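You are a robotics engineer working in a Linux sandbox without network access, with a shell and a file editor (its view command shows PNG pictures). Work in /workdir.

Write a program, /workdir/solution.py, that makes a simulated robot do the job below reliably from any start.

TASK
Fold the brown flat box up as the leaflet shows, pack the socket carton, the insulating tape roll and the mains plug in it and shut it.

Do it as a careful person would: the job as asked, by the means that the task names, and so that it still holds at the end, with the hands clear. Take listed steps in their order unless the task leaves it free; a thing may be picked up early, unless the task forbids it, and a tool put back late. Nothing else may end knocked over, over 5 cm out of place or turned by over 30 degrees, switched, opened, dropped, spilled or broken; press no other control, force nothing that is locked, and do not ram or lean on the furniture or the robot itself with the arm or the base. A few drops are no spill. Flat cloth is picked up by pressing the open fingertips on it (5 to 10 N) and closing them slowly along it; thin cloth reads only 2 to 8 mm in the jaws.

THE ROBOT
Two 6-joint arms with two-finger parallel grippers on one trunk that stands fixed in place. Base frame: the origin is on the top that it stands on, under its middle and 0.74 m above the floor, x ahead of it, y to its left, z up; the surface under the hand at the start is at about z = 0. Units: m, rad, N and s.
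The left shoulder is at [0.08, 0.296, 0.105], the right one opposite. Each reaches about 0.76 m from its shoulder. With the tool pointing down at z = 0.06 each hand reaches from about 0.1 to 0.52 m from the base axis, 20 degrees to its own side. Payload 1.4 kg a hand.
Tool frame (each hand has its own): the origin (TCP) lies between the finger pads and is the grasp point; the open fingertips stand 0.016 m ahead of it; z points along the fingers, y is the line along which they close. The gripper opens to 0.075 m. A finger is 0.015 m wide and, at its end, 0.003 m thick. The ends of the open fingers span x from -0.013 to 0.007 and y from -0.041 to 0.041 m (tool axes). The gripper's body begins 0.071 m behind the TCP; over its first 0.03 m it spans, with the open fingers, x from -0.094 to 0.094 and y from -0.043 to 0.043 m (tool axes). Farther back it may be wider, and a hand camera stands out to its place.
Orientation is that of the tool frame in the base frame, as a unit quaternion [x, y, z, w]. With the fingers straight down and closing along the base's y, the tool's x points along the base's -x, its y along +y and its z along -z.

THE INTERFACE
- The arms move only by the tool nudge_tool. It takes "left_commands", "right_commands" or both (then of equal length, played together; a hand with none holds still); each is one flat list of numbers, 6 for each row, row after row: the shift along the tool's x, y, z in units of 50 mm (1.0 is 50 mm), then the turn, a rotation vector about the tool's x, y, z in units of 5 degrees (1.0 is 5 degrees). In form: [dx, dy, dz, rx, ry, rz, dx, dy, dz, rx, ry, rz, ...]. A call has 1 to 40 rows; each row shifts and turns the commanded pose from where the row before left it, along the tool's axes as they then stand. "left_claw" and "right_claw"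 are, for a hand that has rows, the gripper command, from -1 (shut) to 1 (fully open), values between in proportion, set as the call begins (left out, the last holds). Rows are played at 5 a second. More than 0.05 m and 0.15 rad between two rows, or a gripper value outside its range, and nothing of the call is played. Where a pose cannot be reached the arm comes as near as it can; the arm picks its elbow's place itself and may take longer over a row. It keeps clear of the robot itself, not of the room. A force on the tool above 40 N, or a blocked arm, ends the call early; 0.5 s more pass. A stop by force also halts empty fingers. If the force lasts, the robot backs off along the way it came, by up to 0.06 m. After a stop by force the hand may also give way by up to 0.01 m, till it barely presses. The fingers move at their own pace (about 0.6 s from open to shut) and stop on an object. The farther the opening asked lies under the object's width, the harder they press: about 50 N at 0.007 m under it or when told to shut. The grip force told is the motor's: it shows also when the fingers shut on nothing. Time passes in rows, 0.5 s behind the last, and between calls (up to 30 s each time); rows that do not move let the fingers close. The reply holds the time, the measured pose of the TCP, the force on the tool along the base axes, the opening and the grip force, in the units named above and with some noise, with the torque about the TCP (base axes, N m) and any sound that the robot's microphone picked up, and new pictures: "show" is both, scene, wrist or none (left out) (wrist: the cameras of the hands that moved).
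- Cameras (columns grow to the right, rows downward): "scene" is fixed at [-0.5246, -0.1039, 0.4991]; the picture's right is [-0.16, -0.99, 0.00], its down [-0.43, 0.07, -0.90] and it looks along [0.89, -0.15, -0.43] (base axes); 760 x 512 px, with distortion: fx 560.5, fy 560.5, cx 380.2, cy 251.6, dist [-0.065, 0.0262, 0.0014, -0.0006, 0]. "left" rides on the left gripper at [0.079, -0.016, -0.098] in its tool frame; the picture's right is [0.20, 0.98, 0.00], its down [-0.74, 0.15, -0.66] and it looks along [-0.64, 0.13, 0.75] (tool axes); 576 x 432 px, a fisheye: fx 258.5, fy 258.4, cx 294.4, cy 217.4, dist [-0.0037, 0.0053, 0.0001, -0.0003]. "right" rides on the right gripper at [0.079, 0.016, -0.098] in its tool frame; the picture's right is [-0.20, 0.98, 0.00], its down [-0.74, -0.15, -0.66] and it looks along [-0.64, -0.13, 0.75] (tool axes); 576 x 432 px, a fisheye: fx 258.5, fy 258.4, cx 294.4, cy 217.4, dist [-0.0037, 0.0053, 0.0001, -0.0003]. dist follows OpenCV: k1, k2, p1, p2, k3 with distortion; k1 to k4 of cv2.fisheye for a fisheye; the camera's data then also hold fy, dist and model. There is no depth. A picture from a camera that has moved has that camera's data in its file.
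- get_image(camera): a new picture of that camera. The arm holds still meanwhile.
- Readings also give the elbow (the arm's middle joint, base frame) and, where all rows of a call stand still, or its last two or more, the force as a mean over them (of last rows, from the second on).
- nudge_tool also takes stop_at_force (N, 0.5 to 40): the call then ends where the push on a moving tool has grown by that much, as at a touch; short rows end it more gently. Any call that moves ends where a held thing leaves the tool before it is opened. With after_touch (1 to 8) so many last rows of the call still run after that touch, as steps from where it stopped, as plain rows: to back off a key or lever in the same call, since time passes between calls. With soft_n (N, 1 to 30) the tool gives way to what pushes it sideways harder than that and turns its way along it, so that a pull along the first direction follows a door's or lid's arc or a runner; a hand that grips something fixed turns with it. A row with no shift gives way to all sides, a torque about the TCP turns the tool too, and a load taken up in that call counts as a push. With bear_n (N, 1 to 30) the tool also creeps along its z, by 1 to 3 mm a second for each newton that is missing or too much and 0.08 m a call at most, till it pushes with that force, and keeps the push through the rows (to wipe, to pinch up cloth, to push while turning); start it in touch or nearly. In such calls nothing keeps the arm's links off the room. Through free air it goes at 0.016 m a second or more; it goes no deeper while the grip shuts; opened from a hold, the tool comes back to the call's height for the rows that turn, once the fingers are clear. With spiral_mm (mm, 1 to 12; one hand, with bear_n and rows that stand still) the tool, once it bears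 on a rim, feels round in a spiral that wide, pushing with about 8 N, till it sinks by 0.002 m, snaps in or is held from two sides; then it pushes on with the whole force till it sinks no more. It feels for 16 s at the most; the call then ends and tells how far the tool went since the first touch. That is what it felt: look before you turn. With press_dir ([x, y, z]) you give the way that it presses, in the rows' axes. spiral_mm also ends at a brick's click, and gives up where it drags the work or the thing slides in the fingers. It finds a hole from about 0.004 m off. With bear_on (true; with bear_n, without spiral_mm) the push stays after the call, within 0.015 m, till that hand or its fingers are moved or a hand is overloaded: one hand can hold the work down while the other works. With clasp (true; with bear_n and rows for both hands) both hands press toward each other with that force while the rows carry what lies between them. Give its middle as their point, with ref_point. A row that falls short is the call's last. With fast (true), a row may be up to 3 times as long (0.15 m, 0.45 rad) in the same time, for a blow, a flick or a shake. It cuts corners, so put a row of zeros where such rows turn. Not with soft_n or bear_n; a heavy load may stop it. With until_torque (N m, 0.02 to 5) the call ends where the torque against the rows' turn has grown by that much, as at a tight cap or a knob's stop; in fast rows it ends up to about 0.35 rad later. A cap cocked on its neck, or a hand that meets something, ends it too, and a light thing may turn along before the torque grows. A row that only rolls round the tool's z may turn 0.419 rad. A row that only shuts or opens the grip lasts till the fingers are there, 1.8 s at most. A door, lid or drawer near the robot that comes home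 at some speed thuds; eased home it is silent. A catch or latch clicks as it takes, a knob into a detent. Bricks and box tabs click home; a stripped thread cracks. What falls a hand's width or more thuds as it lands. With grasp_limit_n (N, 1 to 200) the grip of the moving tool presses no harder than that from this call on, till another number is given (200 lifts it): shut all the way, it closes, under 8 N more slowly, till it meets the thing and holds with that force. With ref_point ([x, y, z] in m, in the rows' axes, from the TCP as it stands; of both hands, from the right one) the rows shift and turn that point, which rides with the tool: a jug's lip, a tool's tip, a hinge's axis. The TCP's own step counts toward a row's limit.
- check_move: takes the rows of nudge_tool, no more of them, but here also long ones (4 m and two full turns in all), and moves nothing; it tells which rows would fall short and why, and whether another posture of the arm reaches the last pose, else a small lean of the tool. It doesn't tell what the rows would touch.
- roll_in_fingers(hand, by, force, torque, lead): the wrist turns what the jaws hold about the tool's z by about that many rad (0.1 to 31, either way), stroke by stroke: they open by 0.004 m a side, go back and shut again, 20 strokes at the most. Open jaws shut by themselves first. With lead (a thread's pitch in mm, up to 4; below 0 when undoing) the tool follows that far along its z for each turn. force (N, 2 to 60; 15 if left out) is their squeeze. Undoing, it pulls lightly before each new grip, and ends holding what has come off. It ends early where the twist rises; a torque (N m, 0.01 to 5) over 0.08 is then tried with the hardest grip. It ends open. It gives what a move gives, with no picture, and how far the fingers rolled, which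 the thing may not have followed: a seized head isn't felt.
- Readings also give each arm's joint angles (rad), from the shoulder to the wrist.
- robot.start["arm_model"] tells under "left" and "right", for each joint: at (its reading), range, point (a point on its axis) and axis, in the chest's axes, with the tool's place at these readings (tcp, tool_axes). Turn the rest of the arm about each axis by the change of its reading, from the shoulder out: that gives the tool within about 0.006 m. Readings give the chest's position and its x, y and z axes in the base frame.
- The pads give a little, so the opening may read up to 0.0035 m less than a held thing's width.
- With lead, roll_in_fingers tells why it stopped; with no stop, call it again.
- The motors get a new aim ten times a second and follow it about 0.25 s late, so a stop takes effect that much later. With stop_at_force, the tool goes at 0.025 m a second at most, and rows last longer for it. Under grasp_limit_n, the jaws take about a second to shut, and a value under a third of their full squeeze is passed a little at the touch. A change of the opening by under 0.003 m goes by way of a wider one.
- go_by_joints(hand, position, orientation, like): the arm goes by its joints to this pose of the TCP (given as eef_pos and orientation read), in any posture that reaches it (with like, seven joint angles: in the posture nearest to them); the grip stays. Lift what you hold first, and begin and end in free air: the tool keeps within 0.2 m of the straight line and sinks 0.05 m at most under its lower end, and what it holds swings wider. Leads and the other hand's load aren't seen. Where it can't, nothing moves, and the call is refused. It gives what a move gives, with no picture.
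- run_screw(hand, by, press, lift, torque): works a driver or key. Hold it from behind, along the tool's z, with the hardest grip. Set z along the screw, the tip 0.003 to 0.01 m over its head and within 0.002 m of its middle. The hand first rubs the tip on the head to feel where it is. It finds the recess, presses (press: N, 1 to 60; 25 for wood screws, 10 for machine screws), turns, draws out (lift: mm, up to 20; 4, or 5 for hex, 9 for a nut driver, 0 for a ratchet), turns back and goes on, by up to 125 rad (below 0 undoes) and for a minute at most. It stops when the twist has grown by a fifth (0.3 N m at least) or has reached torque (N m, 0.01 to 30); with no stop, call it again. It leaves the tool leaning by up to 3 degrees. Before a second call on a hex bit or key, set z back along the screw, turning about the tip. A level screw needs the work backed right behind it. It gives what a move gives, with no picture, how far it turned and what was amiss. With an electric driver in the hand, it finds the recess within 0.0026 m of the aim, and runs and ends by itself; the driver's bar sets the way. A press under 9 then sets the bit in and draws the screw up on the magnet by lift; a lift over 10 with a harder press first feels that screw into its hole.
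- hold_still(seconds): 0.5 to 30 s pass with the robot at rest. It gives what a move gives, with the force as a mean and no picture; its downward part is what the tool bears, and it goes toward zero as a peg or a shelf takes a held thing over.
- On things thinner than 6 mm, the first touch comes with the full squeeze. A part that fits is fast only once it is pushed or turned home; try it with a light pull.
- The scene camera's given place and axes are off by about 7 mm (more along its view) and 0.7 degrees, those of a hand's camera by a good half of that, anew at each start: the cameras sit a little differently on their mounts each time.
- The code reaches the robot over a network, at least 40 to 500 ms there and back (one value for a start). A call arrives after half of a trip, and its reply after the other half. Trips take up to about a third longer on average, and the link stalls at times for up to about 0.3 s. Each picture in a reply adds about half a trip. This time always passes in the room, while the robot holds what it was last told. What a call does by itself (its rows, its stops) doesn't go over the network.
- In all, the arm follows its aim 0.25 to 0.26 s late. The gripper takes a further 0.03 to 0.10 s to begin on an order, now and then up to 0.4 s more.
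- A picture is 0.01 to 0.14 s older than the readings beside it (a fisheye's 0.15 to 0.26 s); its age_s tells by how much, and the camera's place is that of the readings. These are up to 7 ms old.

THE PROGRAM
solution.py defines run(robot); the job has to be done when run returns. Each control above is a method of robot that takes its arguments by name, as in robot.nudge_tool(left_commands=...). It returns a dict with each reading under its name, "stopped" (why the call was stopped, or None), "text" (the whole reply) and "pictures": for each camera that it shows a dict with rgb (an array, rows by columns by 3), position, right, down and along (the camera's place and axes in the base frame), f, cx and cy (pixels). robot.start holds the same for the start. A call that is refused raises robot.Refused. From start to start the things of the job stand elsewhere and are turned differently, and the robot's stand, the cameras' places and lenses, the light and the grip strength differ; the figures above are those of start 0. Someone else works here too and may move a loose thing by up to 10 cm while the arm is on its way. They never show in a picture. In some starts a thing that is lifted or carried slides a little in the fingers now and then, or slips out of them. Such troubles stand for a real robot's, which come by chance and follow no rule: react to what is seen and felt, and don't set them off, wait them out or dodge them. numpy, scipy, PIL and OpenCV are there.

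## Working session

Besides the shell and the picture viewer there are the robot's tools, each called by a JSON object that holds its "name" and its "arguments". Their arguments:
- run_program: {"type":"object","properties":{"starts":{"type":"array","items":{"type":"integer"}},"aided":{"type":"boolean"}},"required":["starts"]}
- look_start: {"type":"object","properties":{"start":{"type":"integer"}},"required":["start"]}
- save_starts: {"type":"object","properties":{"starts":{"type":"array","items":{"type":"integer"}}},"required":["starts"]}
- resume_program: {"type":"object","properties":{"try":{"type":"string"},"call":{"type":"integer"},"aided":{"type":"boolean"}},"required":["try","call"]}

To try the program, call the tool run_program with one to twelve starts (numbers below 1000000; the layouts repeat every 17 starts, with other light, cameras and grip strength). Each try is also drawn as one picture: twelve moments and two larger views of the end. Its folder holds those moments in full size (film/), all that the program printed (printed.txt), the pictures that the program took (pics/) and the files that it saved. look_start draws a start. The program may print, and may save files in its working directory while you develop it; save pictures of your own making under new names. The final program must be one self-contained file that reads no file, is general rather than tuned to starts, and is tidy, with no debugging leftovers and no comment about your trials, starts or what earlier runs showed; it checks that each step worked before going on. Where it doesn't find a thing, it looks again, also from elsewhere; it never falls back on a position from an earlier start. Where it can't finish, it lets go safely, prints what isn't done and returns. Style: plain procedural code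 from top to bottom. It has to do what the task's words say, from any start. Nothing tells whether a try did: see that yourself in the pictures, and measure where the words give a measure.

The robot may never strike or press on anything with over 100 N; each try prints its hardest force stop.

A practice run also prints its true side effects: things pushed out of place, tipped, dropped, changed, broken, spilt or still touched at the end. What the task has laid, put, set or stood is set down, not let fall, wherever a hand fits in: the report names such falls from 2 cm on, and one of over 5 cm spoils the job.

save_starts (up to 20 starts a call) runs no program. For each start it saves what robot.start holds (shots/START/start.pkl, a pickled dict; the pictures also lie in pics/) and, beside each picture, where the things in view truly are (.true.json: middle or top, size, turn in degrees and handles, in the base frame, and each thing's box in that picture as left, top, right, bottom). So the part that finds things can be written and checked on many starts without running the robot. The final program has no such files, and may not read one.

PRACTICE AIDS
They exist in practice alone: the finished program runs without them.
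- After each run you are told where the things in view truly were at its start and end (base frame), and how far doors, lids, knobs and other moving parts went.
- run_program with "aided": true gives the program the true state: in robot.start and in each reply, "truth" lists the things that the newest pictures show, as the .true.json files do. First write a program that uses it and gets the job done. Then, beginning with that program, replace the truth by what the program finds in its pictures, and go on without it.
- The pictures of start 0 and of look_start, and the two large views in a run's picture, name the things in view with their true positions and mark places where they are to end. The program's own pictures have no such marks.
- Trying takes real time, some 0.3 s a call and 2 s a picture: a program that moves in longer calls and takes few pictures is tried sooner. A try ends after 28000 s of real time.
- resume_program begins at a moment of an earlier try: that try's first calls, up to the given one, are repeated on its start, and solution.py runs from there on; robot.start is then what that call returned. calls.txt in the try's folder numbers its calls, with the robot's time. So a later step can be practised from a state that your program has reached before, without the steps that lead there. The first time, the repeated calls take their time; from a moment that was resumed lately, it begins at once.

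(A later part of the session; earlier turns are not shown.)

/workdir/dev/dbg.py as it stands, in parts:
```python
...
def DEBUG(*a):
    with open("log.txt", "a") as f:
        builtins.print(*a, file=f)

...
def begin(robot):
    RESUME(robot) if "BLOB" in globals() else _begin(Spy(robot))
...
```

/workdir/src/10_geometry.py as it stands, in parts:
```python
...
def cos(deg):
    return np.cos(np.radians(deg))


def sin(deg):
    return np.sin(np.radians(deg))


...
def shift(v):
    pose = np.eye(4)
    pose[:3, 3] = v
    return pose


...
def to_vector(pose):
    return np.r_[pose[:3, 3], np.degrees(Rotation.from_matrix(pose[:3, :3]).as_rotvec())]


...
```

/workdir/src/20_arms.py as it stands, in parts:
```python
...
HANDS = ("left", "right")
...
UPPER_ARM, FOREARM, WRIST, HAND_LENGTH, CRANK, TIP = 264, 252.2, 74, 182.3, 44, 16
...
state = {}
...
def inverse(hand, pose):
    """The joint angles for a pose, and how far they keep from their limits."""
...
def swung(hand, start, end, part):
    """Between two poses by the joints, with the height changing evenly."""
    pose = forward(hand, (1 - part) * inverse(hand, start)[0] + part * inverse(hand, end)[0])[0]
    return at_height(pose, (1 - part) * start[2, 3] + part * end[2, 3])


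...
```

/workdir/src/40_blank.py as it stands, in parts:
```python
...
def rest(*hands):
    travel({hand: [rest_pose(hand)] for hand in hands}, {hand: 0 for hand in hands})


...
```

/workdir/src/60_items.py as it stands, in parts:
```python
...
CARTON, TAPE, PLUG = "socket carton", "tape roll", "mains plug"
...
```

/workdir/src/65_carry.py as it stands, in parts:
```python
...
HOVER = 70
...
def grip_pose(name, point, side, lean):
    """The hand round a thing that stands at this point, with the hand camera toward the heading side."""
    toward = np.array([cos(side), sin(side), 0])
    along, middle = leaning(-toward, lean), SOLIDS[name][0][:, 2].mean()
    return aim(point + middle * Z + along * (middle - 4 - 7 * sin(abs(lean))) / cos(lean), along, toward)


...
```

{"name": "run_program", "arguments": {"starts": [12,14,15,16,0,1,2,3], "aided": true}}

```text
start 12: the program ran to its end; ended at 2667 s after 1357 calls; force stops 0; side effects: none; picture: runs/083_start12/film.png
truly, at the start (base frame, m): brown flat box middle [0.181, -0.052, 0.002], turned 85.0 degrees; socket carton middle [0.279, -0.362, 0.013], turned 116.0 degrees; brown flat box inside top [0.179, -0.052, 0.003], turned 85.0 degrees; insulating tape roll middle [0.275, 0.14, 0.009], turned -44.0 degrees; mains plug middle [0.126, 0.223, 0.01], turned 163.0 degrees; brown flat box left front ear middle [0.257, -0.174, 0.002], turned to -0.0 degrees (shut 90.0, open 0.0); brown flat box inner wall middle [0.316, -0.065, 0.002], turned to 0.0 degrees (shut 90.0, open 0.0); brown flat box wall top middle [0.291, -0.062, 0.002], turned to -0.0 degrees (shut 90.0, open 0.0); brown flat box left side middle [0.17, -0.166, 0.002], turned to 0.0 degrees (shut 90.0, open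 0.0); brown flat box right front ear middle [0.278, 0.053, 0.002], turned to -0.0 degrees (shut 90.0, open 0.0); brown flat box front wall middle [0.265, -0.06, 0.002], turned to -0.0 degrees (shut 90.0, open 0.0); brown flat box right side middle [0.192, 0.062, 0.002], turned to 0.0 degrees (shut 90.0, open 0.0); brown flat box left back ear middle [0.087, -0.158, 0.002], turned to 0.0 degrees (shut 90.0, open 0.0); brown flat box right back ear middle [0.108, 0.069, 0.002], turned to 0.0 degrees (shut 90.0, open 0.0); brown flat box back wall middle [0.097, -0.044, 0.002], turned to -0.0 degrees (shut 90.0, open 0.0); brown flat box left lid wing middle [0.006, -0.14, 0.002], turned to 0.0 degrees (shut 90.0, open 0.0)
truly, at the end (base frame, m): brown flat box middle [0.181, -0.052, 0.002], turned 85.0 degrees; socket carton middle [0.279, -0.362, 0.013], turned 116.0 degrees; brown flat box inside top [0.179, -0.052, 0.003], turned 85.0 degrees; insulating tape roll middle [0.275, 0.14, 0.009], turned -44.0 degrees; mains plug middle [0.126, 0.223, 0.01], turned 163.0 degrees; brown flat box left front ear middle [0.257, -0.174, 0.002], turned to -0.0 degrees (shut 90.0, open 0.0); brown flat box left side middle [0.17, -0.166, 0.002], turned to 0.0 degrees (shut 90.0, open 0.0); brown flat box inner wall middle [0.316, -0.065, 0.002], turned to 0.0 degrees (shut 90.0, open 0.0); brown flat box wall top middle [0.291, -0.062, 0.002], turned to -0.0 degrees (shut 90.0, open 0.0); brown flat box right front ear middle [0.278, 0.053, 0.002], turned to -0.0 degrees (shut 90.0, open 0.0); brown flat box front wall middle [0.265, -0.06, 0.002], turned to -0.0 degrees (shut 90.0, open 0.0); brown flat box right side middle [0.192, 0.062, 0.002], turned to 0.0 degrees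 (shut 90.0, open 0.0); brown flat box left back ear middle [0.087, -0.158, 0.002], turned to 0.0 degrees (shut 90.0, open 0.0); brown flat box right back ear middle [0.108, 0.069, 0.002], turned to 0.0 degrees (shut 90.0, open 0.0); brown flat box back wall middle [0.097, -0.044, 0.002], turned to -0.0 degrees (shut 90.0, open 0.0); brown flat box left lid wing middle [0.006, -0.14, 0.002], turned to 0.0 degrees (shut 90.0, open 0.0)
truly, parts that move: brown flat box left front ear turns from 90 (shut) to 0 (open) degrees: -0 at the start, -0 to -0 on the way, -0 at the end; brown flat box inner wall turns from 90 (shut) to 0 (open) degrees: 0 at the start, 0 to 0 on the way, 0 at the end; brown flat box wall top turns from 90 (shut) to 0 (open) degrees: -0 at the start, -0 to -0 on the way, -0 at the end; brown flat box left side turns from 90 (shut) to 0 (open) degrees: 0 at the start, 0 to 0 on the way, 0 at the end; brown flat box right front ear turns from 90 (shut) to 0 (open) degrees: -0 at the start, -0 to -0 on the way, -0 at the end; brown flat box front wall turns from 90 (shut) to 0 (open) degrees: -0 at the start, -0 to -0 on the way, -0 at the end; brown flat box right side turns from 90 (shut) to 0 (open) degrees: 0 at the start, 0 to 0 on the way, 0 at the end; brown flat box left back ear turns from 90 (shut) to 0 (open) degrees: 0 at the start, 0 to 0 on the way, 0 at the end
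Trouble: the things could not be set aside
Trouble: the things could not be set aside
Trouble: the things could not be set aside
Trouble: the things could not be set aside
Trouble: the things could not be set aside
Not done: laying the flat box between the arms; folding the right side; folding the left side; folding the ears; turning the box; creasing the front wall; locking the front wall; raising the back wall; folding the right wing; folding the left wing; folding the flap; turning the box for packing; packing the three things; shutting the box

start 14: the program ran to its end; ended at 965 s after 452 calls; force stops 0; side effects: none; picture: runs/083_start14/film.png
truly, at the start (base frame, m): brown flat box middle [0.207, -0.06, 0.002], turned 110.0 degrees; socket carton middle [0.289, -0.295, 0.013], turned -96.0 degrees; brown flat box inside top [0.206, -0.06, 0.003], turned 110.0 degrees; insulating tape roll middle [0.224, 0.177, 0.009], turned -60.0 degrees; mains plug middle [0.088, 0.125, 0.01], turned -6.0 degrees; brown flat box left front ear middle [0.328, -0.137, 0.002], turned to -0.0 degrees (shut 90.0, open 0.0); brown flat box left side middle [0.246, -0.167, 0.002], turned to 0.0 degrees (shut 90.0, open 0.0); brown flat box left back ear middle [0.167, -0.195, 0.002], turned to 0.0 degrees (shut 90.0, open 0.0); brown flat box right front ear middle [0.25, 0.077, 0.002], turned to -0.0 degrees (shut 90.0, open 0.0); brown flat box wall top middle [0.311, -0.022, 0.002], turned to -0.0 degrees (shut 90.0, open 0.0); brown flat box front wall middle [0.286, -0.031, 0.002], turned to -0.0 degrees (shut 90.0, open 0.0); brown flat box inner wall middle [0.335, -0.014, 0.002], turned to 0.0 degrees (shut 90.0, open 0.0); brown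 flat box left lid wing middle [0.086, -0.213, 0.002], turned to 0.0 degrees (shut 90.0, open 0.0); brown flat box right side middle [0.168, 0.048, 0.002], turned to 0.0 degrees (shut 90.0, open 0.0); brown flat box back wall middle [0.128, -0.088, 0.002], turned to -0.0 degrees (shut 90.0, open 0.0); brown flat box lid middle [0.054, -0.115, 0.002], turned to -0.0 degrees (shut 90.0, open 0.0)
truly, at the end (base frame, m): brown flat box middle [0.314, -0.107, 0.002], turned 22.0 degrees; brown flat box inside top [0.313, -0.106, 0.003], turned 22.0 degrees; brown flat box wall top middle [0.336, -0.162, 0.047], turned to 82.0 degrees (shut 90.0, open 0.0); brown flat box front wall middle [0.337, -0.165, 0.024], turned to 89.4 degrees (shut 90.0, open 0.0); brown flat box inner wall middle [0.334, -0.158, 0.025], turned to 97.0 degrees (shut 90.0, open 0.0); brown flat box lid flap middle [0.333, -0.154, 0.027], turned to 86.3 degrees (shut 90.0, open 0.0); brown flat box left lid wing middle [0.231, -0.136, 0.029], turned to 87.6 degrees (shut 90.0, open 0.0); brown flat box left side middle [0.229, -0.142, 0.024], turned to 89.8 degrees (shut 90.0, open 0.0); brown flat box lid middle [0.311, -0.101, 0.046], turned to 93.3 degrees (shut 90.0, open 0.0); brown flat box right lid wing middle [0.394, -0.07, 0.029], turned to 87.7 degrees (shut 90.0, open 0.0); brown flat box right side middle [0.399, -0.073, 0.024], turned to 89.8 degrees (shut 90.0, open 0.0); brown flat box back wall middle [0.29, -0.049, 0.024], turned to 87.2 degrees (shut 90.0, open 0.0)
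truly, parts that move: brown flat box left front ear turns from 90 (shut) to 0 (open) degrees: -0 at the start, -6.9 to 143.9 on the way, 89.6 at the end; brown flat box left side turns from 90 (shut) to 0 (open) degrees: 0 at the start, 0 to 137.7 on the way, 89.8 at the end; brown flat box left back ear turns from 90 (shut) to 0 (open) degrees: 0 at the start, -6.9 to 156.3 on the way, 89.4 at the end; brown flat box right front ear turns from 90 (shut) to 0 (open) degrees: -0 at the start, -10.4 to 143.3 on the way, 89.6 at the end; brown flat box wall top turns from 90 (shut) to 0 (open) degrees: -0 at the start, -0 to 100.3 on the way, 82 at the end; brown flat box front wall turns from 90 (shut) to 0 (open) degrees: -0 at the start, -0.1 to 91.3 on the way, 89.4 at the end; brown flat box inner wall turns from 90 (shut) to 0 (open) degrees: 0 at the start, -0.4 to 101.6 on the way, 97 at the end; brown flat box left lid wing turns from 90 (shut) to 0 (open) degrees: 0 at the start, 0 to 154.9 on the way, 87.6 at the end
The box is folded, packed and shut.

start 15: the program ran to its end; ended at 1050 s after 509 calls; force stops 0; side effects: spares box right side is still touched; picture: runs/083_start15/film.png
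truly, at the start (base frame, m): brown flat box middle [0.337, -0.258, 0.002], turned 77.0 degrees; socket carton middle [0.132, -0.431, 0.013], turned 152.0 degrees; brown flat box inside top [0.335, -0.258, 0.003], turned 77.0 degrees; insulating tape roll middle [0.397, -0.028, 0.009], turned 105.0 degrees; mains plug middle [0.136, 0.079, 0.01], turned -38.0 degrees; brown flat box front wall middle [0.419, -0.278, 0.002], turned to -0.0 degrees (shut 90.0, open 0.0); brown flat box wall top middle [0.444, -0.284, 0.002], turned to -0.0 degrees (shut 90.0, open 0.0); brown flat box inner wall middle [0.469, -0.29, 0.002], turned to -0.0 degrees (shut 90.0, open 0.0); brown flat box left front ear middle [0.395, -0.389, 0.002], turned to -0.0 degrees (shut 90.0, open 0.0); brown flat box left side middle [0.31, -0.369, 0.002], turned to 0.0 degrees (shut 90.0, open 0.0); brown flat box right front ear middle [0.448, -0.167, 0.002], turned to -0.0 degrees (shut 90.0, open 0.0); brown flat box right side middle [0.363, -0.147, 0.002], turned to 0.0 degrees (shut 90.0, open 0.0); brown flat box back wall middle [0.255, -0.239, 0.002], turned to -0.0 degrees (shut 90.0, open 0.0); brown flat box left back ear middle [0.229, -0.35, 0.002], turned to 0.0 degrees (shut 90.0, open 0.0); brown flat box right back ear middle [0.282, -0.128, 0.002], turned to 0.0 degrees (shut 90.0, open 0.0); brown flat box lid middle [0.178, -0.22, 0.002], turned to -0.0 degrees (shut 90.0, open 0.0)
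truly, at the end (base frame, m): brown flat box middle [0.268, 0.292, 0.087], turned 107.0 degrees; socket carton middle [0.262, 0.153, 0.013], turned 16.0 degrees; brown flat box inside top [0.267, 0.29, 0.087], turned 107.0 degrees; insulating tape roll middle [0.301, 0.244, 0.021], turned 52.0 degrees; mains plug middle [0.251, 0.231, 0.022], turned -84.0 degrees; brown flat box wall top middle [0.336, 0.269, 0.103], turned to 81.5 degrees (shut 90.0, open 0.0); brown flat box inner wall middle [0.327, 0.287, 0.095], turned to 97.4 degrees (shut 90.0, open 0.0); brown flat box right side middle [0.265, 0.303, 0.181], turned to 88.7 degrees (shut 90.0, open 0.0); brown flat box front wall middle [0.333, 0.29, 0.095], turned to 89.4 degrees (shut 90.0, open 0.0); brown flat box right back ear middle [0.208, 0.275, 0.157], turned to 80.8 degrees (shut 90.0, open 0.0); brown flat box back wall middle [0.192, 0.259, 0.09], turned to 24.8 degrees (shut 90.0, open 0.0); brown flat box left back ear middle [0.224, 0.233, 0.033], turned to 87.0 degrees (shut 90.0, open 0.0); brown flat box left side middle [0.283, 0.242, 0.009], turned to 91.4 degrees (shut 90.0, open 0.0); brown flat box lid middle [0.132, 0.209, 0.101], turned to -0.5 degrees (shut 90.0, open 0.0); brown flat box right lid wing middle [0.131, 0.226, 0.192], turned to 77.7 degrees (shut 90.0, open 0.0); brown flat box left lid wing middle [0.15, 0.167, 0.026], turned to 92.4 degrees (shut 90.0, open 0.0)
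truly, parts that move: brown flat box front wall turns from 90 (shut) to 0 (open) degrees: -0 at the start, -0.1 to 90.8 on the way, 89.4 at the end; brown flat box wall top turns from 90 (shut) to 0 (open) degrees: -0 at the start, -0 to 105.8 on the way, 81.5 at the end; brown flat box inner wall turns from 90 (shut) to 0 (open) degrees: -0 at the start, -0.1 to 109.4 on the way, 97.4 at the end; brown flat box left front ear turns from 90 (shut) to 0 (open) degrees: -0 at the start, -11.7 to 139.7 on the way, 89.6 at the end; brown flat box left side turns from 90 (shut) to 0 (open) degrees: 0 at the start, 0 to 140 on the way, 91.4 at the end; brown flat box right front ear turns from 90 (shut) to 0 (open) degrees: -0 at the start, -11.5 to 145.1 on the way, 89.6 at the end; brown flat box right side turns from 90 (shut) to 0 (open) degrees: 0 at the start, 0 to 140 on the way, 88.7 at the end; brown flat box back wall turns from 90 (shut) to 0 (open) degrees: -0 at the start, -0.4 to 85.9 on the way, 24.8 at the end
Not done: packing the three things; shutting the box

start 16: the program ran to its end; ended at 912 s after 406 calls; force stops 0; side effects: none; picture: runs/083_start16/film.png
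truly, at the start (base frame, m): brown flat box middle [0.221, 0.243, 0.002], turned 66.0 degrees; socket carton middle [0.254, 0.011, 0.013], turned -166.0 degrees; brown flat box inside top [0.219, 0.244, 0.003], turned 66.0 degrees; insulating tape roll middle [0.204, 0.557, 0.009], turned 116.0 degrees; mains plug middle [0.046, 0.576, 0.01], turned 100.0 degrees; brown flat box right front ear middle [0.346, 0.313, 0.002], turned to -0.0 degrees (shut 90.0, open 0.0); brown flat box inner wall middle [0.345, 0.189, 0.002], turned to -0.0 degrees (shut 90.0, open 0.0); brown flat box wall top middle [0.322, 0.199, 0.002], turned to -0.0 degrees (shut 90.0, open 0.0); brown flat box front wall middle [0.298, 0.209, 0.002], turned to -0.0 degrees (shut 90.0, open 0.0); brown flat box right side middle [0.266, 0.348, 0.002], turned to 0.0 degrees (shut 90.0, open 0.0); brown flat box right back ear middle [0.189, 0.381, 0.002], turned to 0.0 degrees (shut 90.0, open 0.0); brown flat box left front ear middle [0.255, 0.104, 0.002], turned to -0.0 degrees (shut 90.0, open 0.0); brown flat box back wall middle [0.143, 0.277, 0.002], turned to -0.0 degrees (shut 90.0, open 0.0); brown flat box left side middle [0.175, 0.138, 0.002], turned to 0.0 degrees (shut 90.0, open 0.0); brown flat box right lid wing middle [0.11, 0.404, 0.002], turned to 0.0 degrees (shut 90.0, open 0.0); brown flat box left back ear middle [0.099, 0.172, 0.002], turned to 0.0 degrees (shut 90.0, open 0.0)
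truly, at the end (base frame, m): brown flat box middle [0.308, -0.114, 0.002], turned 20.0 degrees; brown flat box wall top middle [0.329, -0.169, 0.047], turned to 81.7 degrees (shut 90.0, open 0.0); brown flat box front wall middle [0.33, -0.172, 0.024], turned to 89.4 degrees (shut 90.0, open 0.0); brown flat box inner wall middle [0.327, -0.165, 0.025], turned to 97.3 degrees (shut 90.0, open 0.0); brown flat box lid flap middle [0.326, -0.161, 0.026], turned to 85.5 degrees (shut 90.0, open 0.0); brown flat box left side middle [0.223, -0.146, 0.024], turned to 89.8 degrees (shut 90.0, open 0.0); brown flat box left lid wing middle [0.225, -0.14, 0.029], turned to 87.6 degrees (shut 90.0, open 0.0); brown flat box lid middle [0.306, -0.107, 0.045], turned to 94.1 degrees (shut 90.0, open 0.0); brown flat box right side middle [0.394, -0.082, 0.024], turned to 89.8 degrees (shut 90.0, open 0.0); brown flat box back wall middle [0.287, -0.055, 0.024], turned to 87.3 degrees (shut 90.0, open 0.0)
truly, parts that move: brown flat box right front ear turns from 90 (shut) to 0 (open) degrees: -0 at the start, -8.8 to 141 on the way, 89.6 at the end; brown flat box inner wall turns from 90 (shut) to 0 (open) degrees: -0 at the start, -0.2 to 99.5 on the way, 97.3 at the end; brown flat box wall top turns from 90 (shut) to 0 (open) degrees: -0 at the start, -0 to 105.6 on the way, 81.7 at the end; brown flat box front wall turns from 90 (shut) to 0 (open) degrees: -0 at the start, -0.1 to 91.4 on the way, 89.4 at the end; brown flat box right side turns from 90 (shut) to 0 (open) degrees: 0 at the start, 0 to 138.6 on the way, 89.8 at the end; brown flat box right back ear turns from 90 (shut) to 0 (open) degrees: 0 at the start, -8.8 to 156.7 on the way, 92.6 at the end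; brown flat box left front ear turns from 90 (shut) to 0 (open) degrees: -0 at the start, -10.1 to 142.9 on the way, 89.6 at the end; brown flat box back wall turns from 90 (shut) to 0 (open) degrees: -0 at the start, -0.5 to 90.7 on the way, 87.3 at the end
The box is folded, packed and shut.

start 0: the program ran to its end; ended at 999 s after 443 calls; force stops 0; side effects: none; picture: runs/083_start0/film.png
truly, at the start (base frame, m): brown flat box middle [0.294, -0.321, 0.002], turned -137.0 degrees; socket carton middle [0.055, -0.102, 0.013], turned 111.0 degrees; brown flat box inside top [0.295, -0.322, 0.003], turned -137.0 degrees; insulating tape roll middle [0.526, -0.588, 0.009], turned 90.0 degrees; mains plug middle [0.586, -0.346, 0.01], turned 153.0 degrees; brown flat box left back ear middle [0.435, -0.304, 0.002], turned to 0.0 degrees (shut 90.0, open 0.0); brown flat box left side middle [0.378, -0.243, 0.002], turned to 0.0 degrees (shut 90.0, open 0.0); brown flat box back wall middle [0.352, -0.382, 0.002], turned to -0.0 degrees (shut 90.0, open 0.0); brown flat box left lid wing middle [0.483, -0.372, 0.002], turned to 0.0 degrees (shut 90.0, open 0.0); brown flat box left front ear middle [0.319, -0.18, 0.002], turned to -0.0 degrees (shut 90.0, open 0.0); brown flat box lid middle [0.405, -0.44, 0.002], turned to -0.0 degrees (shut 90.0, open 0.0); brown flat box front wall middle [0.237, -0.259, 0.002], turned to -0.0 degrees (shut 90.0, open 0.0); brown flat box wall top middle [0.219, -0.24, 0.002], turned to -0.0 degrees (shut 90.0, open 0.0); brown flat box lid flap middle [0.456, -0.495, 0.002], turned to 0.0 degrees (shut 90.0, open 0.0); brown flat box right back ear middle [0.268, -0.46, 0.002], turned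 to 0.0 degrees (shut 90.0, open 0.0); brown flat box inner wall middle [0.202, -0.221, 0.002], turned to 0.0 degrees (shut 90.0, open 0.0)
truly, at the end (base frame, m): brown flat box middle [0.315, -0.105, 0.002], turned 22.0 degrees; brown flat box wall top middle [0.337, -0.159, 0.047], turned to 82.6 degrees (shut 90.0, open 0.0); brown flat box front wall middle [0.338, -0.162, 0.024], turned to 89.4 degrees (shut 90.0, open 0.0); brown flat box inner wall middle [0.335, -0.155, 0.025], turned to 96.4 degrees (shut 90.0, open 0.0); brown flat box lid flap middle [0.334, -0.151, 0.028], turned to 86.5 degrees (shut 90.0, open 0.0); brown flat box left lid wing middle [0.232, -0.134, 0.03], turned to 87.7 degrees (shut 90.0, open 0.0); brown flat box left side middle [0.23, -0.14, 0.024], turned to 89.9 degrees (shut 90.0, open 0.0); brown flat box lid middle [0.312, -0.098, 0.046], turned to 93.0 degrees (shut 90.0, open 0.0); brown flat box left back ear middle [0.231, -0.076, 0.024], turned to 89.4 degrees (shut 90.0, open 0.0); brown flat box right side middle [0.399, -0.07, 0.024], turned to 89.9 degrees (shut 90.0, open 0.0); brown flat box back wall middle [0.291, -0.047, 0.024], turned to 87.2 degrees (shut 90.0, open 0.0); leaflet middle [0.653, -0.151, 0.133], turned -53.0 degrees
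truly, parts that move: brown flat box left back ear turns from 90 (shut) to 0 (open) degrees: 0 at the start, -11 to 155.6 on the way, 89.4 at the end; brown flat box left side turns from 90 (shut) to 0 (open) degrees: 0 at the start, 0 to 139.7 on the way, 89.9 at the end; brown flat box back wall turns from 90 (shut) to 0 (open) degrees: -0 at the start, -0.3 to 90.9 on the way, 87.2 at the end; brown flat box left lid wing turns from 90 (shut) to 0 (open) degrees: 0 at the start, -0.1 to 155 on the way, 87.7 at the end; brown flat box left front ear turns from 90 (shut) to 0 (open) degrees: -0 at the start, -11 to 142.8 on the way, 89.6 at the end; brown flat box lid turns from 90 (shut) to 0 (open) degrees: -0 at the start, -0.5 to 93 on the way, 93 at the end; brown flat box front wall turns from 90 (shut) to 0 (open) degrees: -0 at the start, -0.1 to 90.6 on the way, 89.4 at the end; brown flat box wall top turns from 90 (shut) to 0 (open) degrees: -0 at the start, -0 to 104.6 on the way, 82.6 at the end
The box is folded, packed and shut.

start 1: the program ran to its end; ended at 1062 s after 443 calls; force stops 0; side effects: none; picture: runs/083_start1/film.png
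truly, at the start (base frame, m): brown flat box middle [0.314, -0.151, 0.002], turned 103.0 degrees; socket carton middle [0.248, -0.394, 0.013], turned 76.0 degrees; brown flat box inside top [0.313, -0.151, 0.003], turned 103.0 degrees; insulating tape roll middle [0.269, 0.059, 0.009], turned -28.0 degrees; mains plug middle [0.172, 0.09, 0.01], turned -50.0 degrees; brown flat box left front ear middle [0.425, -0.242, 0.002], turned to -0.0 degrees (shut 90.0, open 0.0); brown flat box left side middle [0.341, -0.262, 0.002], turned to 0.0 degrees (shut 90.0, open 0.0); brown flat box left back ear middle [0.259, -0.281, 0.002], turned to 0.0 degrees (shut 90.0, open 0.0); brown flat box front wall middle [0.396, -0.131, 0.002], turned to -0.0 degrees (shut 90.0, open 0.0); brown flat box wall top middle [0.421, -0.125, 0.002], turned to -0.0 degrees (shut 90.0, open 0.0); brown flat box inner wall middle [0.446, -0.12, 0.002], turned to -0.0 degrees (shut 90.0, open 0.0); brown flat box back wall middle [0.232, -0.17, 0.002], turned to -0.0 degrees (shut 90.0, open 0.0); brown flat box left lid wing middle [0.177, -0.29, 0.002], turned to 0.0 degrees (shut 90.0, open 0.0); brown flat box lid middle [0.155, -0.189, 0.002], turned to -0.0 degrees (shut 90.0, open 0.0); brown flat box right front ear middle [0.372, -0.02, 0.002], turned to -0.0 degrees (shut 90.0, open 0.0); brown flat box right side middle [0.288, -0.04, 0.002], turned to 0.0 degrees (shut 90.0, open 0.0)
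truly, at the end (base frame, m): brown flat box middle [0.3, -0.114, 0.002], turned 21.0 degrees; brown flat box inside top [0.3, -0.113, 0.003], turned 21.0 degrees; brown flat box wall top middle [0.321, -0.169, 0.047], turned to 80.8 degrees (shut 90.0, open 0.0); brown flat box front wall middle [0.322, -0.172, 0.024], turned to 89.4 degrees (shut 90.0, open 0.0); brown flat box inner wall middle [0.32, -0.165, 0.025], turned to 98.1 degrees (shut 90.0, open 0.0); brown flat box lid flap middle [0.318, -0.161, 0.029], turned to 87.0 degrees (shut 90.0, open 0.0); brown flat box left lid wing middle [0.217, -0.142, 0.03], turned to 87.7 degrees (shut 90.0, open 0.0); brown flat box left side middle [0.215, -0.147, 0.024], turned to 89.9 degrees (shut 90.0, open 0.0); brown flat box lid middle [0.298, -0.108, 0.047], turned to 92.6 degrees (shut 90.0, open 0.0); brown flat box right lid wing middle [0.381, -0.079, 0.03], turned to 87.7 degrees (shut 90.0, open 0.0); brown flat box right side middle [0.386, -0.082, 0.024], turned to 89.9 degrees (shut 90.0, open 0.0); brown flat box back wall middle [0.278, -0.056, 0.024], turned to 87.2 degrees (shut 90.0, open 0.0)
truly, parts that move: brown flat box left front ear turns from 90 (shut) to 0 (open) degrees: -0 at the start, -10.6 to 145.9 on the way, 89.6 at the end; brown flat box left side turns from 90 (shut) to 0 (open) degrees: 0 at the start, 0 to 139.5 on the way, 89.9 at the end; brown flat box left back ear turns from 90 (shut) to 0 (open) degrees: 0 at the start, -10.6 to 159.3 on the way, 90.2 at the end; brown flat box front wall turns from 90 (shut) to 0 (open) degrees: -0 at the start, -0.1 to 90.6 on the way, 89.4 at the end; brown flat box wall top turns from 90 (shut) to 0 (open) degrees: -0 at the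 start, -0 to 100.2 on the way, 80.8 at the end; brown flat box inner wall turns from 90 (shut) to 0 (open) degrees: -0 at the start, -1 to 110.4 on the way, 98.1 at the end; brown flat box back wall turns from 90 (shut) to 0 (open) degrees: -0 at the start, -0.3 to 90.8 on the way, 87.2 at the end; brown flat box left lid wing turns from 90 (shut) to 0 (open) degrees: 0 at the start, 0 to 155.2 on the way, 87.7 at the end
The box is folded, packed and shut.

start 2: the program ran to its end; ended at 971 s after 446 calls; force stops 0; side effects: none; picture: runs/083_start2/film.png
truly, at the start (base frame, m): brown flat box middle [0.275, -0.038, 0.002], turned 93.0 degrees; socket carton middle [0.197, -0.431, 0.013], turned -90.0 degrees; brown flat box inside top [0.273, -0.038, 0.003], turned 93.0 degrees; insulating tape roll middle [0.09, 0.14, 0.009], turned -172.0 degrees; mains plug middle [0.232, 0.222, 0.01], turned 81.0 degrees; brown flat box left front ear middle [0.367, -0.147, 0.002], turned to -0.0 degrees (shut 90.0, open 0.0); brown flat box left side middle [0.28, -0.152, 0.002], turned to 0.0 degrees (shut 90.0, open 0.0); brown flat box right front ear middle [0.356, 0.081, 0.002], turned to -0.0 degrees (shut 90.0, open 0.0); brown flat box left back ear middle [0.197, -0.155, 0.002], turned to 0.0 degrees (shut 90.0, open 0.0); brown flat box right side middle [0.269, 0.076, 0.002], turned to 0.0 degrees (shut 90.0, open 0.0); brown flat box wall top middle [0.385, -0.032, 0.002], turned to -0.0 degrees (shut 90.0, open 0.0); brown flat box inner wall middle [0.41, -0.031, 0.002], turned to -0.0 degrees (shut 90.0, open 0.0); brown flat box front wall middle [0.359, -0.033, 0.002], turned to -0.0 degrees (shut 90.0, open 0.0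); brown flat box right back ear middle [0.186, 0.072, 0.002], turned to 0.0 degrees (shut 90.0, open 0.0); brown flat box left lid wing middle [0.114, -0.149, 0.002], turned to 0.0 degrees (shut 90.0, open 0.0); brown flat box back wall middle [0.191, -0.042, 0.002], turned to -0.0 degrees (shut 90.0, open 0.0)
truly, at the end (base frame, m): brown flat box middle [0.307, -0.112, 0.002], turned 20.0 degrees; brown flat box inside top [0.306, -0.111, 0.003], turned 20.0 degrees; brown flat box wall top middle [0.327, -0.167, 0.047], turned to 81.5 degrees (shut 90.0, open 0.0); brown flat box front wall middle [0.328, -0.17, 0.024], turned to 89.4 degrees (shut 90.0, open 0.0); brown flat box inner wall middle [0.326, -0.164, 0.025], turned to 97.5 degrees (shut 90.0, open 0.0); brown flat box lid flap middle [0.324, -0.16, 0.028], turned to 86.5 degrees (shut 90.0, open 0.0); brown flat box left lid wing middle [0.223, -0.139, 0.03], turned to 87.7 degrees (shut 90.0, open 0.0); brown flat box left side middle [0.221, -0.144, 0.024], turned to 89.9 degrees (shut 90.0, open 0.0); brown flat box lid middle [0.304, -0.106, 0.046], turned to 93.1 degrees (shut 90.0, open 0.0); brown flat box right lid wing middle [0.387, -0.078, 0.03], turned to 87.7 degrees (shut 90.0, open 0.0); brown flat box right side middle [0.392, -0.081, 0.024], turned to 89.9 degrees (shut 90.0, open 0.0); brown flat box back wall middle [0.285, -0.054, 0.024], turned to 87.3 degrees (shut 90.0, open 0.0)
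truly, parts that move: brown flat box left front ear turns from 90 (shut) to 0 (open) degrees: -0 at the start, -9.3 to 147.3 on the way, 89.6 at the end; brown flat box left side turns from 90 (shut) to 0 (open) degrees: 0 at the start, 0 to 138.9 on the way, 89.9 at the end; brown flat box right front ear turns from 90 (shut) to 0 (open) degrees: -0 at the start, -6.7 to 141.9 on the way, 89.6 at the end; brown flat box left back ear turns from 90 (shut) to 0 (open) degrees: 0 at the start, -9.3 to 159.2 on the way, 90.2 at the end; brown flat box right side turns from 90 (shut) to 0 (open) degrees: 0 at the start, 0 to 137.7 on the way, 89.9 at the end; brown flat box wall top turns from 90 (shut) to 0 (open) degrees: -0 at the start, -0 to 105.5 on the way, 81.5 at the end; brown flat box inner wall turns from 90 (shut) to 0 (open) degrees: -0 at the start, -1.5 to 108.2 on the way, 97.5 at the end; brown flat box front wall turns from 90 (shut) to 0 (open) degrees: -0 at the start, -0.1 to 91.4 on the way, 89.4 at the end
The box is folded, packed and shut.

start 3: the program ran to its end; ended at 1017 s after 418 calls; force stops 0; side effects: none; picture: runs/083_start3/film.png
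truly, at the start (base frame, m): brown flat box middle [0.225, 0.318, 0.002], turned 107.0 degrees; socket carton middle [0.234, 0.068, 0.013], turned -99.0 degrees; brown flat box inside top [0.223, 0.318, 0.003], turned 107.0 degrees; insulating tape roll middle [0.105, 0.489, 0.009], turned 98.0 degrees; mains plug middle [-0.012, 0.482, 0.01], turned 174.0 degrees; brown flat box inner wall middle [0.354, 0.359, 0.002], turned to -0.0 degrees (shut 90.0, open 0.0); brown flat box left front ear middle [0.342, 0.236, 0.002], turned to -0.0 degrees (shut 90.0, open 0.0); brown flat box wall top middle [0.33, 0.351, 0.002], turned to -0.0 degrees (shut 90.0, open 0.0); brown flat box front wall middle [0.305, 0.344, 0.002], turned to -0.0 degrees (shut 90.0, open 0.0); brown flat box left side middle [0.259, 0.209, 0.002], turned to 0.0 degrees (shut 90.0, open 0.0); brown flat box right front ear middle [0.273, 0.453, 0.002], turned to -0.0 degrees (shut 90.0, open 0.0); brown flat box right side middle [0.19, 0.427, 0.002], turned to 0.0 degrees (shut 90.0, open 0.0); brown flat box left back ear middle [0.179, 0.184, 0.002], turned to 0.0 degrees (shut 90.0, open 0.0); brown flat box back wall middle [0.144, 0.293, 0.002], turned to -0.0 degrees (shut 90.0, open 0.0); brown flat box left lid wing middle [0.098, 0.17, 0.002], turned to 0.0 degrees (shut 90.0, open 0.0); brown flat box lid middle [0.069, 0.269, 0.002], turned to -0.0 degrees (shut 90.0, open 0.0)
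truly, at the end (base frame, m): brown flat box middle [0.306, -0.113, 0.002], turned 21.0 degrees; brown flat box inside top [0.305, -0.111, 0.003], turned 21.0 degrees; brown flat box wall top middle [0.327, -0.167, 0.047], turned to 81.5 degrees (shut 90.0, open 0.0); brown flat box front wall middle [0.328, -0.171, 0.024], turned to 89.4 degrees (shut 90.0, open 0.0); brown flat box inner wall middle [0.326, -0.164, 0.025], turned to 97.5 degrees (shut 90.0, open 0.0); brown flat box lid flap middle [0.324, -0.16, 0.028], turned to 86.5 degrees (shut 90.0, open 0.0); brown flat box left lid wing middle [0.223, -0.14, 0.03], turned to 87.7 degrees (shut 90.0, open 0.0); brown flat box left side middle [0.221, -0.146, 0.024], turned to 89.9 degrees (shut 90.0, open 0.0); brown flat box lid middle [0.304, -0.106, 0.046], turned to 93.1 degrees (shut 90.0, open 0.0); brown flat box right lid wing middle [0.386, -0.077, 0.03], turned to 87.7 degrees (shut 90.0, open 0.0); brown flat box right side middle [0.392, -0.08, 0.024], turned to 89.9 degrees (shut 90.0, open 0.0); brown flat box back wall middle [0.284, -0.054, 0.024], turned to 87.2 degrees (shut 90.0, open 0.0)
truly, parts that move: brown flat box inner wall turns from 90 (shut) to 0 (open) degrees: -0 at the start, -0.2 to 110.6 on the way, 97.5 at the end; brown flat box left front ear turns from 90 (shut) to 0 (open) degrees: -0 at the start, -10.7 to 141 on the way, 89.6 at the end; brown flat box wall top turns from 90 (shut) to 0 (open) degrees: -0 at the start, -0 to 104 on the way, 81.5 at the end; brown flat box front wall turns from 90 (shut) to 0 (open) degrees: -0 at the start, -0.1 to 91.3 on the way, 89.4 at the end; brown flat box left side turns from 90 (shut) to 0 (open) degrees: 0 at the start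, 0 to 139.6 on the way, 89.9 at the end; brown flat box right front ear turns from 90 (shut) to 0 (open) degrees: -0 at the start, -10.2 to 141.8 on the way, 89.6 at the end; brown flat box right side turns from 90 (shut) to 0 (open) degrees: 0 at the start, 0 to 139.3 on the way, 89.9 at the end; brown flat box left back ear turns from 90 (shut) to 0 (open) degrees: 0 at the start, -10.7 to 155 on the way, 89.4 at the end
The box is folded, packed and shut.
```

```bash
cd /workdir; ./sm 083
```

```text
083_start0:  | The box is folded, packed and shut.  end 443 t 998.8
083_start1:  | The box is folded, packed and shut.  end 443 t 1061.6
083_start12: prepare(1,) 273 prepare(2,) 542 prepare(3,) 811 prepare(4,) 1080  | Trouble: the things could not be set aside Trouble: the things could not be set aside Trouble: the things could not be set aside Trouble: the things could not be set aside Trouble: the things could not be set aside Not done: laying the flat box between the arms; folding the right side; folding the   end 1357 t 2666.5
083_start14:  | The box is folded, packed and shut.  end 452 t 964.8
083_start15: pack(1,) 393 pack(2,) 429 pack(3,) 448 pack(4,) 468  | Not done: packing the three things; shutting the box  end 509 t 1049.5
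083_start16:  | The box is folded, packed and shut.  end 406 t 912.4
083_start2: fold_ears(1,) 206  | The box is folded, packed and shut.  end 446 t 970.6
083_start3:  | The box is folded, packed and shut.  end 418 t 1017.0
```

```bash
cd /workdir && ./sec 083_start12 'prepare.0' 260 | sed -n '7,17p'; ./sec 083_start15 'present|pack.[01]' 190; grep -h "^[0-9]* 90 " runs/083_start*/log.txt | cut -d' ' -f1,3,4 | tr '\n' ','; grep -h -B1 -A1 click runs/083_start1[46]/log.txt | cut -c1-100
```

```text
gauge [6.2 1.  1.4]
  item 53 socket carton [ 297.  -368.5  -55. ] 1.33 err [   4.2  -10.  -172.4]
  item 54 tape roll [275. 146.  26.] 0.64 err [-1.5  2.8 68.6]
  item 55 mains plug [127. 225. 166.] 1.00 err [1.5 2.4 1.6]
   ! 57 [('stopped', "stopped in row 19 (left hand): the arm was blocked (arm near the robot's body); the commanded pose is now the measured one"), ('stopped in row 19 (left hand)', "the arm was blocked (arm near the robot's body); the commanded pose is now th
   refused it found no way there; nothing moved
  item 59 mains plug [129.5 221.  165. ] 0.92 err [ 4.  -1.6  0.6]
carry mains plug left [130.5 221.2   5.5] [ 0.2  0.  -1. ] [219.1 338.3   5.5] 70
   ! 60 [('left hand out of reach, approached as far as the arm can', "row 2 (row 2: the arm would meet the robot's body; short by 0.011 m and 0.122 rad)")]
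  held 0.0
  item 65 mains plug [129. 222. 164.] 0.92 err [ 3.5 -0.6 -0.4]
MARK present_box(0,) 335 t 768.9
   ~ 336 brown flat box [0.301, -0.169, 0.002] -> [0.295, -0.014, 0.002] 
337 slid r[-20 -58 15.8] F[1 -2 1] o8.6 |   
345 fit [295.3  -8.5  89.7] err [ 0.3  0.7 -0.1] 
MARK pack(0,) 345 t 783.7
  item 348 mains plug [217.5 340.5 321. ] 0.88 err [-5.1  5.4  0.3]
carry mains plug left [217.5 340.5   4. ] [ 0.  0. -1.] [295.3 -14.5   7. ] 36
  held 34.9
   ~ 351 mains plug [0.213, 0.332, 0.01] -> [0.299, -0.014, 0.06] 
   ~ 352 mains plug [0.299, -0.014, 0.06] -> [0.298, -0.015, 0.013] 
352 put l[-6 1 8.6] F[-0 -1 2] o34.9 | iw=98  
  item 356 mains plug [296.5 -13.5  -1. ] 0.92 err [-7.4  1.8 -0.7]
  item 360 socket carton [ 133. -432.  -28.] 0.50 err [  -3.    -1.5 -179.7]
carry socket carton right [ 133. -432.    4.] [ 0.  0. -1.] [295.  -61.5   7. ] 56
   ! 361 [('right hand out of reach, approached as far as the arm can', "row 6 (row 6: the arm would meet the robot's body; short by 0.009 m and 0.0 rad)")]
  held 54.9
   ~ 363 brown flat box [0.289, -0.009, 0.002] -> [0.27, 0.048, 0.002] 
   ~ 363 socket carton [0.134, -0.432, 0.013] -> [0.29, -0.063, 0.053] 
   ~ 363 mains plug [0.298, -0.015, 0.013] -> [0.279, 0.04, 0.013] 
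   ~ 364 socket carton [0.29, -0.063, 0.053] -> [0.29, -0.062, 0.031] 1
364 put r[-53 1 31.8] F[3 -3 16] o54.9 | bw=18 lid=-0 off [-19.  57.   0.] 
  unseen socket carton 0.26
  item 374 socket carton [296. -63.   1.] 0.77 err [-0.7 -0.7  1.3]
  item 378 tape roll [310. 340.  16.] 0.63 err [ -0.6   3.3 -94.7]
carry tape roll left [310. 340.   4.] [ 0.  0. -1.] [295.6  41.5   7. ] 57
  held 55.7
   ~ 381 insulating tape roll [0.303, 0.335, 0.009] -> [0.29, 0.039, 0.06] 1
   ~ 382 insulating tape roll [0.29, 0.039, 0.06] -> [0.289, 0.04, 0.032] 1
382 put l[50 2 28.1] F[-6 -4 14] o55.7 |  off [-20.  58.   0.] 
  item 386 tape roll [300.  16. -16.] 0.44 err [  4.9 -11.7 -42.7]
391 fit [282.   48.4  89.3] err [ 0.8 -1.4 -1.4] 
  item 393 mains plug [278.5  39.  363. ] 0.70 err [-4.7 -1.8 -2.7]
  item 393 socket carton [296.5 -62.    1. ] 0.75 err [-0.2  0.3  1.3]
  item 393 tape roll [314.  50.  16.] 0.48 err [ 18.9  22.3 -10.7]
MARK pack(1,) 393 t 861.5
  unseen socket carton 0.23
  item 400 socket carton [296. -63.  -1.] 0.74 err [-0.7 -0.7 -0.7]
  unseen socket carton 0.27
  item 407 socket carton [296.  -62.5   0. ] 0.73 err [-0.7 -0.2  0.3]
  item 410 socket carton [295.  -62.5   2. ] 0.34 err [-1.7 -0.2  2.3]
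carry socket carton right [295.  -62.5   4. ] [ 0.  0. -1.] [281.3  -4.6   7. ] 34
  held 35.6
   ~ 413 brown flat box [0.275, 0.047, 0.002] -> [0.266, 0.103, 0.049] 1
   ~ 413 socket carton [0.291, -0.063, 0.013] -> [0.277, -0.006, 0.061] 1
   ~ 413 insulating tape roll [0.291, 0.025, 0.024] -> [0.281, 0.082, 0.072] 29
   ~ 413 mains plug [0.276, 0.039, 0.013] -> [0.268, 0.096, 0.06] 1
   ~ 414 brown flat box [0.266, 0.103, 0.049] -> [0.266, 0.103, 0.002] 
   ~ 414 socket carton [0.277, -0.006, 0.061] -> [0.277, -0.007, 0.014] 
   ~ 414 insulating tape roll [0.281, 0.082, 0.072] -> [0.281, 0.082, 0.025] 29
   ~ 414 mains plug [0.268, 0.096, 0.06] -> [0.267, 0.096, 0.014] 
414 put r[-55 -1 7.8] F[3 -3 1] o35.6 | bw=24 off [-10.  54.   0.] 
  unseen socket carton 0.23
  item 422 socket carton [283.   -6.5 179. ] 0.80 err [  0.    0.7 179.3]
427 fit [272.5 102.   88.7] err [ 0.  -0.9 -1. ] 
  item 429 mains plug [268.   95.5   0. ] 0.74 err [-5.5 -0.3 -4.7]
  item 429 socket carton [283.5  -6.    1. ] 0.69 err [0.5 1.2 1.3]
  item 429 tape roll [305.   98.5  18. ] 0.45 err [17.6 16.7 -5.7]
264 33 85,248 32 83,266 31 83,268 34 91,250 32 86,228 33 86,268 33 84,231 31 85,280 soft g54 <89.6 79.8 100.7 tab -55.0 2.0> r[1 -58 21.9] F[-0 0 -0] o8.9 | wt=80  
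   ! 282 [('heard', 'click, click')]
283 milk g18 <89.8 80.3 100.2 tab -55.0 1.9> r[-2 -59 13.8] F[0 0 23] o8.9 |   
--
235 roll g16 <88.6 91.1 69.6 tab -39.4 3.7> r[-3 -52 5.1] F[2 -0 4] o23.5 | fw=89 wt=91 iw=70  
   ! 236 [('stopped', 'stopped in row 4 (right hand): the held thing left the tool; the commanded po
236 roll g0 <89.4 80.6 98.4 tab -53.8 1.9> r[-4 -59 4.6] F[0 -0 -1] o15.1 | wt=81 iw=98  
```

```bash
cd /workdir && cat src/30_cameras.py | sed -n '60,98p'; grep -n "def rest_pose" -A22 src/*.py | cut -d- -f3- | head -50; cat > dev/e5.py <<'E'
def probe(hand, poses):
    rows, last = [], state["command"][hand]
    for pose in poses:
        rows += (to_vector(shift(TIP * Z) @ inv(last) @ pose @ shift(-TIP * Z)) / [50, 50, 50, 5, 5, 5]).tolist(); last = pose
    return state["robot"].r.check_move(**{hand + "_commands": rows})
def run(robot):
    begin(robot); rest(*HANDS)
    out = []
    def test(hand, pick):
        top = shift(HOVER * Z) @ pick
        r = probe(hand, [swung(hand, state["command"][hand], top, p) for p in np.linspace(0.2, 1, 5)] + [pick])
        out.append((hand, pick, r["text"])); return r
    n = 0
    for angle in (0, 25, -25, 180, 155, 205, 90, 270):
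        for lean in (0, 12, -12, 24, -24, 34, 44, -36, 54):
            pick = grip_pose(PLUG, np.array([126., 223, 0]), 163 + angle, lean)
            if all(inverse("left", shift(z * Z) @ pick)[1] > 0.03 for z in (0, HOVER)):
                r = test("left", pick); n += 1
                if n < 3: DEBUG({k: v for k, v in r.items()})
                DEBUG(angle, lean, r["text"][:110].replace("\n", " "))
    rng = np.random.default_rng(0)
    while len(out) < 420:
        d, a = rng.uniform(70, 210), rng.uniform(-130, 130)
        pick = grip_pose(PLUG, np.array([60 + d * cos(a), 300 + d * sin(a), 0]), rng.uniform(0, 360), rng.uniform(-30, 50))
        if all(inverse("left", shift(z * Z) @ pick)[1] > 0.05 for z in (0, HOVER)): test("left", pick)
    pickle.dump(out, open("probe.pkl", "wb"))
E
./mk dev/e5.py; grep -l "left the tool" runs/08[23]*/log.txt | wc -l; for f in runs/08[23]*/log.txt; do awk '/^carry/{c=1} /^  item/{c=0} c&&/^   !/' $f | cut -c1-150 | head -2; done
```

```text
def plan_pixels(view, height):
    """Where each cell of the table's plan, raised to this height, lies in the picture."""
    return project(view, PLAN + height * Z)


def steepness(view):
    return unit(view["pose"][:3, 3] - PLAN)[..., 2]


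def cell_of(point):
    return tuple(np.round((point[:2] - PLAN[0, 0, :2]) / CELL).astype(int))


def redness(rgb):
    return (rgb[..., 0] - rgb[..., 1]) / (rgb[..., 0] + rgb[..., 1] + 10)


def blueness(rgb):
    return (rgb[..., 2] - rgb[..., 1]) / (rgb[..., 2] + rgb[..., 1] + 10)


def is_card(rgb):
    return (redness(rgb) > 0.03) & (rgb[..., 2] > 0.35 * rgb[..., 1]) & (rgb[..., 2] < 0.88 * rgb[..., 1])


def is_green(rgb):
    return (redness(rgb) < -0.08) & (rgb[..., 1] > rgb[..., 2])


def is_plain_green(rgb):
    """Smooth green, as the table has it and the tiled floor has not."""
    light = np.log(cv2.blur(rgb[..., 0], (3, 3)) + 15)
    rough = cv2.morphologyEx(light, cv2.MORPH_GRADIENT, np.ones((3, 3))) > 0.07
    plain = is_green(rgb) & (redness(rgb) > -0.27) & (blueness(rgb) > -0.21) & ~rough
    return cv2.morphologyEx(plain.astype(np.uint8), cv2.MORPH_OPEN, np.ones((9, 9)))


src/40_blank.py:106:def rest_pose(hand, y=260, inward=30):
    ahead = np.array([cos(inward), -SIGN[hand] * sin(inward), 0])
    return aim([300, y * SIGN[hand], 125], leaning(ahead, 10), -ahead)


def rest(*hands):
    travel({hand: [rest_pose(hand)] for hand in hands}, {hand: 0 for hand in hands})


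def survey_poses(hand, place):
    """Varied poses from which the hand's camera sees the blank."""
    poses = []
    for x, y, lean, sway, roll, height in (
            (0, 30, 25, 0, 0, 150), (0, -50, 5, 0, -70, 90), (70, -40, 35, 30, 50, 70), (0, 60, 5, 0, 70, 90),
            (-70, -40, 35, -30, -50, 70), (0, 120, 20, 25, -30, 110), (0, -60, 20, -25, 30, 110),
            (-70, 60, 45, 0, 90, 80), (70, 60, 45, 0, -90, 80), (0, -90, 0, 0, 0, 70)):
        target = apply(on_table(*place), [x, y, 0])
        for extra, nearer in ((0, 0), (15, 0), (-15, 0), (0, 100), (0, 200)):
            facing = turn(Z, heading(target - SHOULDER[hand])) @ turn(Y, -lean - extra) @ turn(X, sway) @ turn(Z, roll)
            pose = shift(target) @ facing @ aim([0, 0, 0], -Z, -X)
            sight = pose[:3, :3] @ [-0.35, 0, 0.94]
            pose = pose @ shift(-35 * X)
            pose = shift(sight * (height - pose[2, 3]) / sight[2]) @ pose
9
   ! 53 [('stopped', 'stopped in row 27 (left hand): the arm was blocked; the commanded pose is now the measured one'), ('stopped in row 27 (left hand
   ! 60 [('left hand out of reach, approached as far as the arm can', "row 2 (row 2: the arm would meet the robot's body; short by 0.011 m and 0.122 r
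   ! 75 [('left hand out of reach, approached as far as the arm can', "row 1 (row 1: the arm would meet the robot's body; short by 0.007 m and 0.052 r
   ! 361 [('right hand out of reach, approached as far as the arm can', "row 6 (row 6: the arm would meet the robot's body; short by 0.009 m and 0.0 r
```

{"name": "run_program", "arguments": {"starts": [12], "aided": true}}

```text
start 12: the program ran to its end; ended at 239 s after 425 calls; force stops 0; side effects: none; picture: runs/084_start12/film.png
truly, at the start (base frame, m): brown flat box middle [0.181, -0.052, 0.002], turned 85.0 degrees; socket carton middle [0.279, -0.362, 0.013], turned 116.0 degrees; brown flat box inside top [0.179, -0.052, 0.003], turned 85.0 degrees; insulating tape roll middle [0.275, 0.14, 0.009], turned -44.0 degrees; mains plug middle [0.126, 0.223, 0.01], turned 163.0 degrees; brown flat box left front ear middle [0.257, -0.174, 0.002], turned to -0.0 degrees (shut 90.0, open 0.0); brown flat box inner wall middle [0.316, -0.065, 0.002], turned to 0.0 degrees (shut 90.0, open 0.0); brown flat box wall top middle [0.291, -0.062, 0.002], turned to -0.0 degrees (shut 90.0, open 0.0); brown flat box left side middle [0.17, -0.166, 0.002], turned to 0.0 degrees (shut 90.0, open 0.0); brown flat box right front ear middle [0.278, 0.053, 0.002], turned to -0.0 degrees (shut 90.0, open 0.0); brown flat box front wall middle [0.265, -0.06, 0.002], turned to -0.0 degrees (shut 90.0, open 0.0); brown flat box right side middle [0.192, 0.062, 0.002], turned to 0.0 degrees (shut 90.0, open 0.0); brown flat box left back ear middle [0.087, -0.158, 0.002], turned to 0.0 degrees (shut 90.0, open 0.0); brown flat box right back ear middle [0.108, 0.069, 0.002], turned to 0.0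 degrees (shut 90.0, open 0.0); brown flat box back wall middle [0.097, -0.044, 0.002], turned to -0.0 degrees (shut 90.0, open 0.0); brown flat box left lid wing middle [0.006, -0.14, 0.002], turned to 0.0 degrees (shut 90.0, open 0.0)
truly, at the end (base frame, m): brown flat box middle [0.181, -0.052, 0.002], turned 85.0 degrees; socket carton middle [0.279, -0.362, 0.013], turned 116.0 degrees; brown flat box inside top [0.179, -0.052, 0.003], turned 85.0 degrees; insulating tape roll middle [0.275, 0.14, 0.009], turned -44.0 degrees; mains plug middle [0.126, 0.223, 0.01], turned 163.0 degrees; brown flat box left front ear middle [0.257, -0.174, 0.002], turned to -0.0 degrees (shut 90.0, open 0.0); brown flat box left side middle [0.17, -0.166, 0.002], turned to 0.0 degrees (shut 90.0, open 0.0); brown flat box inner wall middle [0.316, -0.065, 0.002], turned to 0.0 degrees (shut 90.0, open 0.0); brown flat box wall top middle [0.291, -0.062, 0.002], turned to -0.0 degrees (shut 90.0, open 0.0); brown flat box front wall middle [0.265, -0.06, 0.002], turned to -0.0 degrees (shut 90.0, open 0.0); brown flat box right front ear middle [0.278, 0.053, 0.002], turned to -0.0 degrees (shut 90.0, open 0.0); brown flat box right side middle [0.192, 0.062, 0.002], turned to 0.0 degrees (shut 90.0, open 0.0); brown flat box left back ear middle [0.087, -0.158, 0.002], turned to 0.0 degrees (shut 90.0, open 0.0); brown flat box right back ear middle [0.108, 0.069, 0.002], turned to 0.0 degrees (shut 90.0, open 0.0); brown flat box back wall middle [0.097, -0.044, 0.002], turned to -0.0 degrees (shut 90.0, open 0.0); brown flat box left lid wing middle [0.006, -0.14, 0.002], turned to 0.0 degrees (shut 90.0, open 0.0)
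truly, parts that move: brown flat box left front ear turns from 90 (shut) to 0 (open) degrees: -0 at the start, -0 to -0 on the way, -0 at the end; brown flat box inner wall turns from 90 (shut) to 0 (open) degrees: 0 at the start, 0 to 0 on the way, 0 at the end; brown flat box wall top turns from 90 (shut) to 0 (open) degrees: -0 at the start, -0 to -0 on the way, -0 at the end; brown flat box left side turns from 90 (shut) to 0 (open) degrees: 0 at the start, 0 to 0 on the way, 0 at the end; brown flat box right front ear turns from 90 (shut) to 0 (open) degrees: -0 at the start, -0 to -0 on the way, -0 at the end; brown flat box front wall turns from 90 (shut) to 0 (open) degrees: -0 at the start, -0 to -0 on the way, -0 at the end; brown flat box right side turns from 90 (shut) to 0 (open) degrees: 0 at the start, 0 to 0 on the way, 0 at the end; brown flat box left back ear turns from 90 (shut) to 0 (open) degrees: 0 at the start, 0 to 0 on the way, 0 at the end
```

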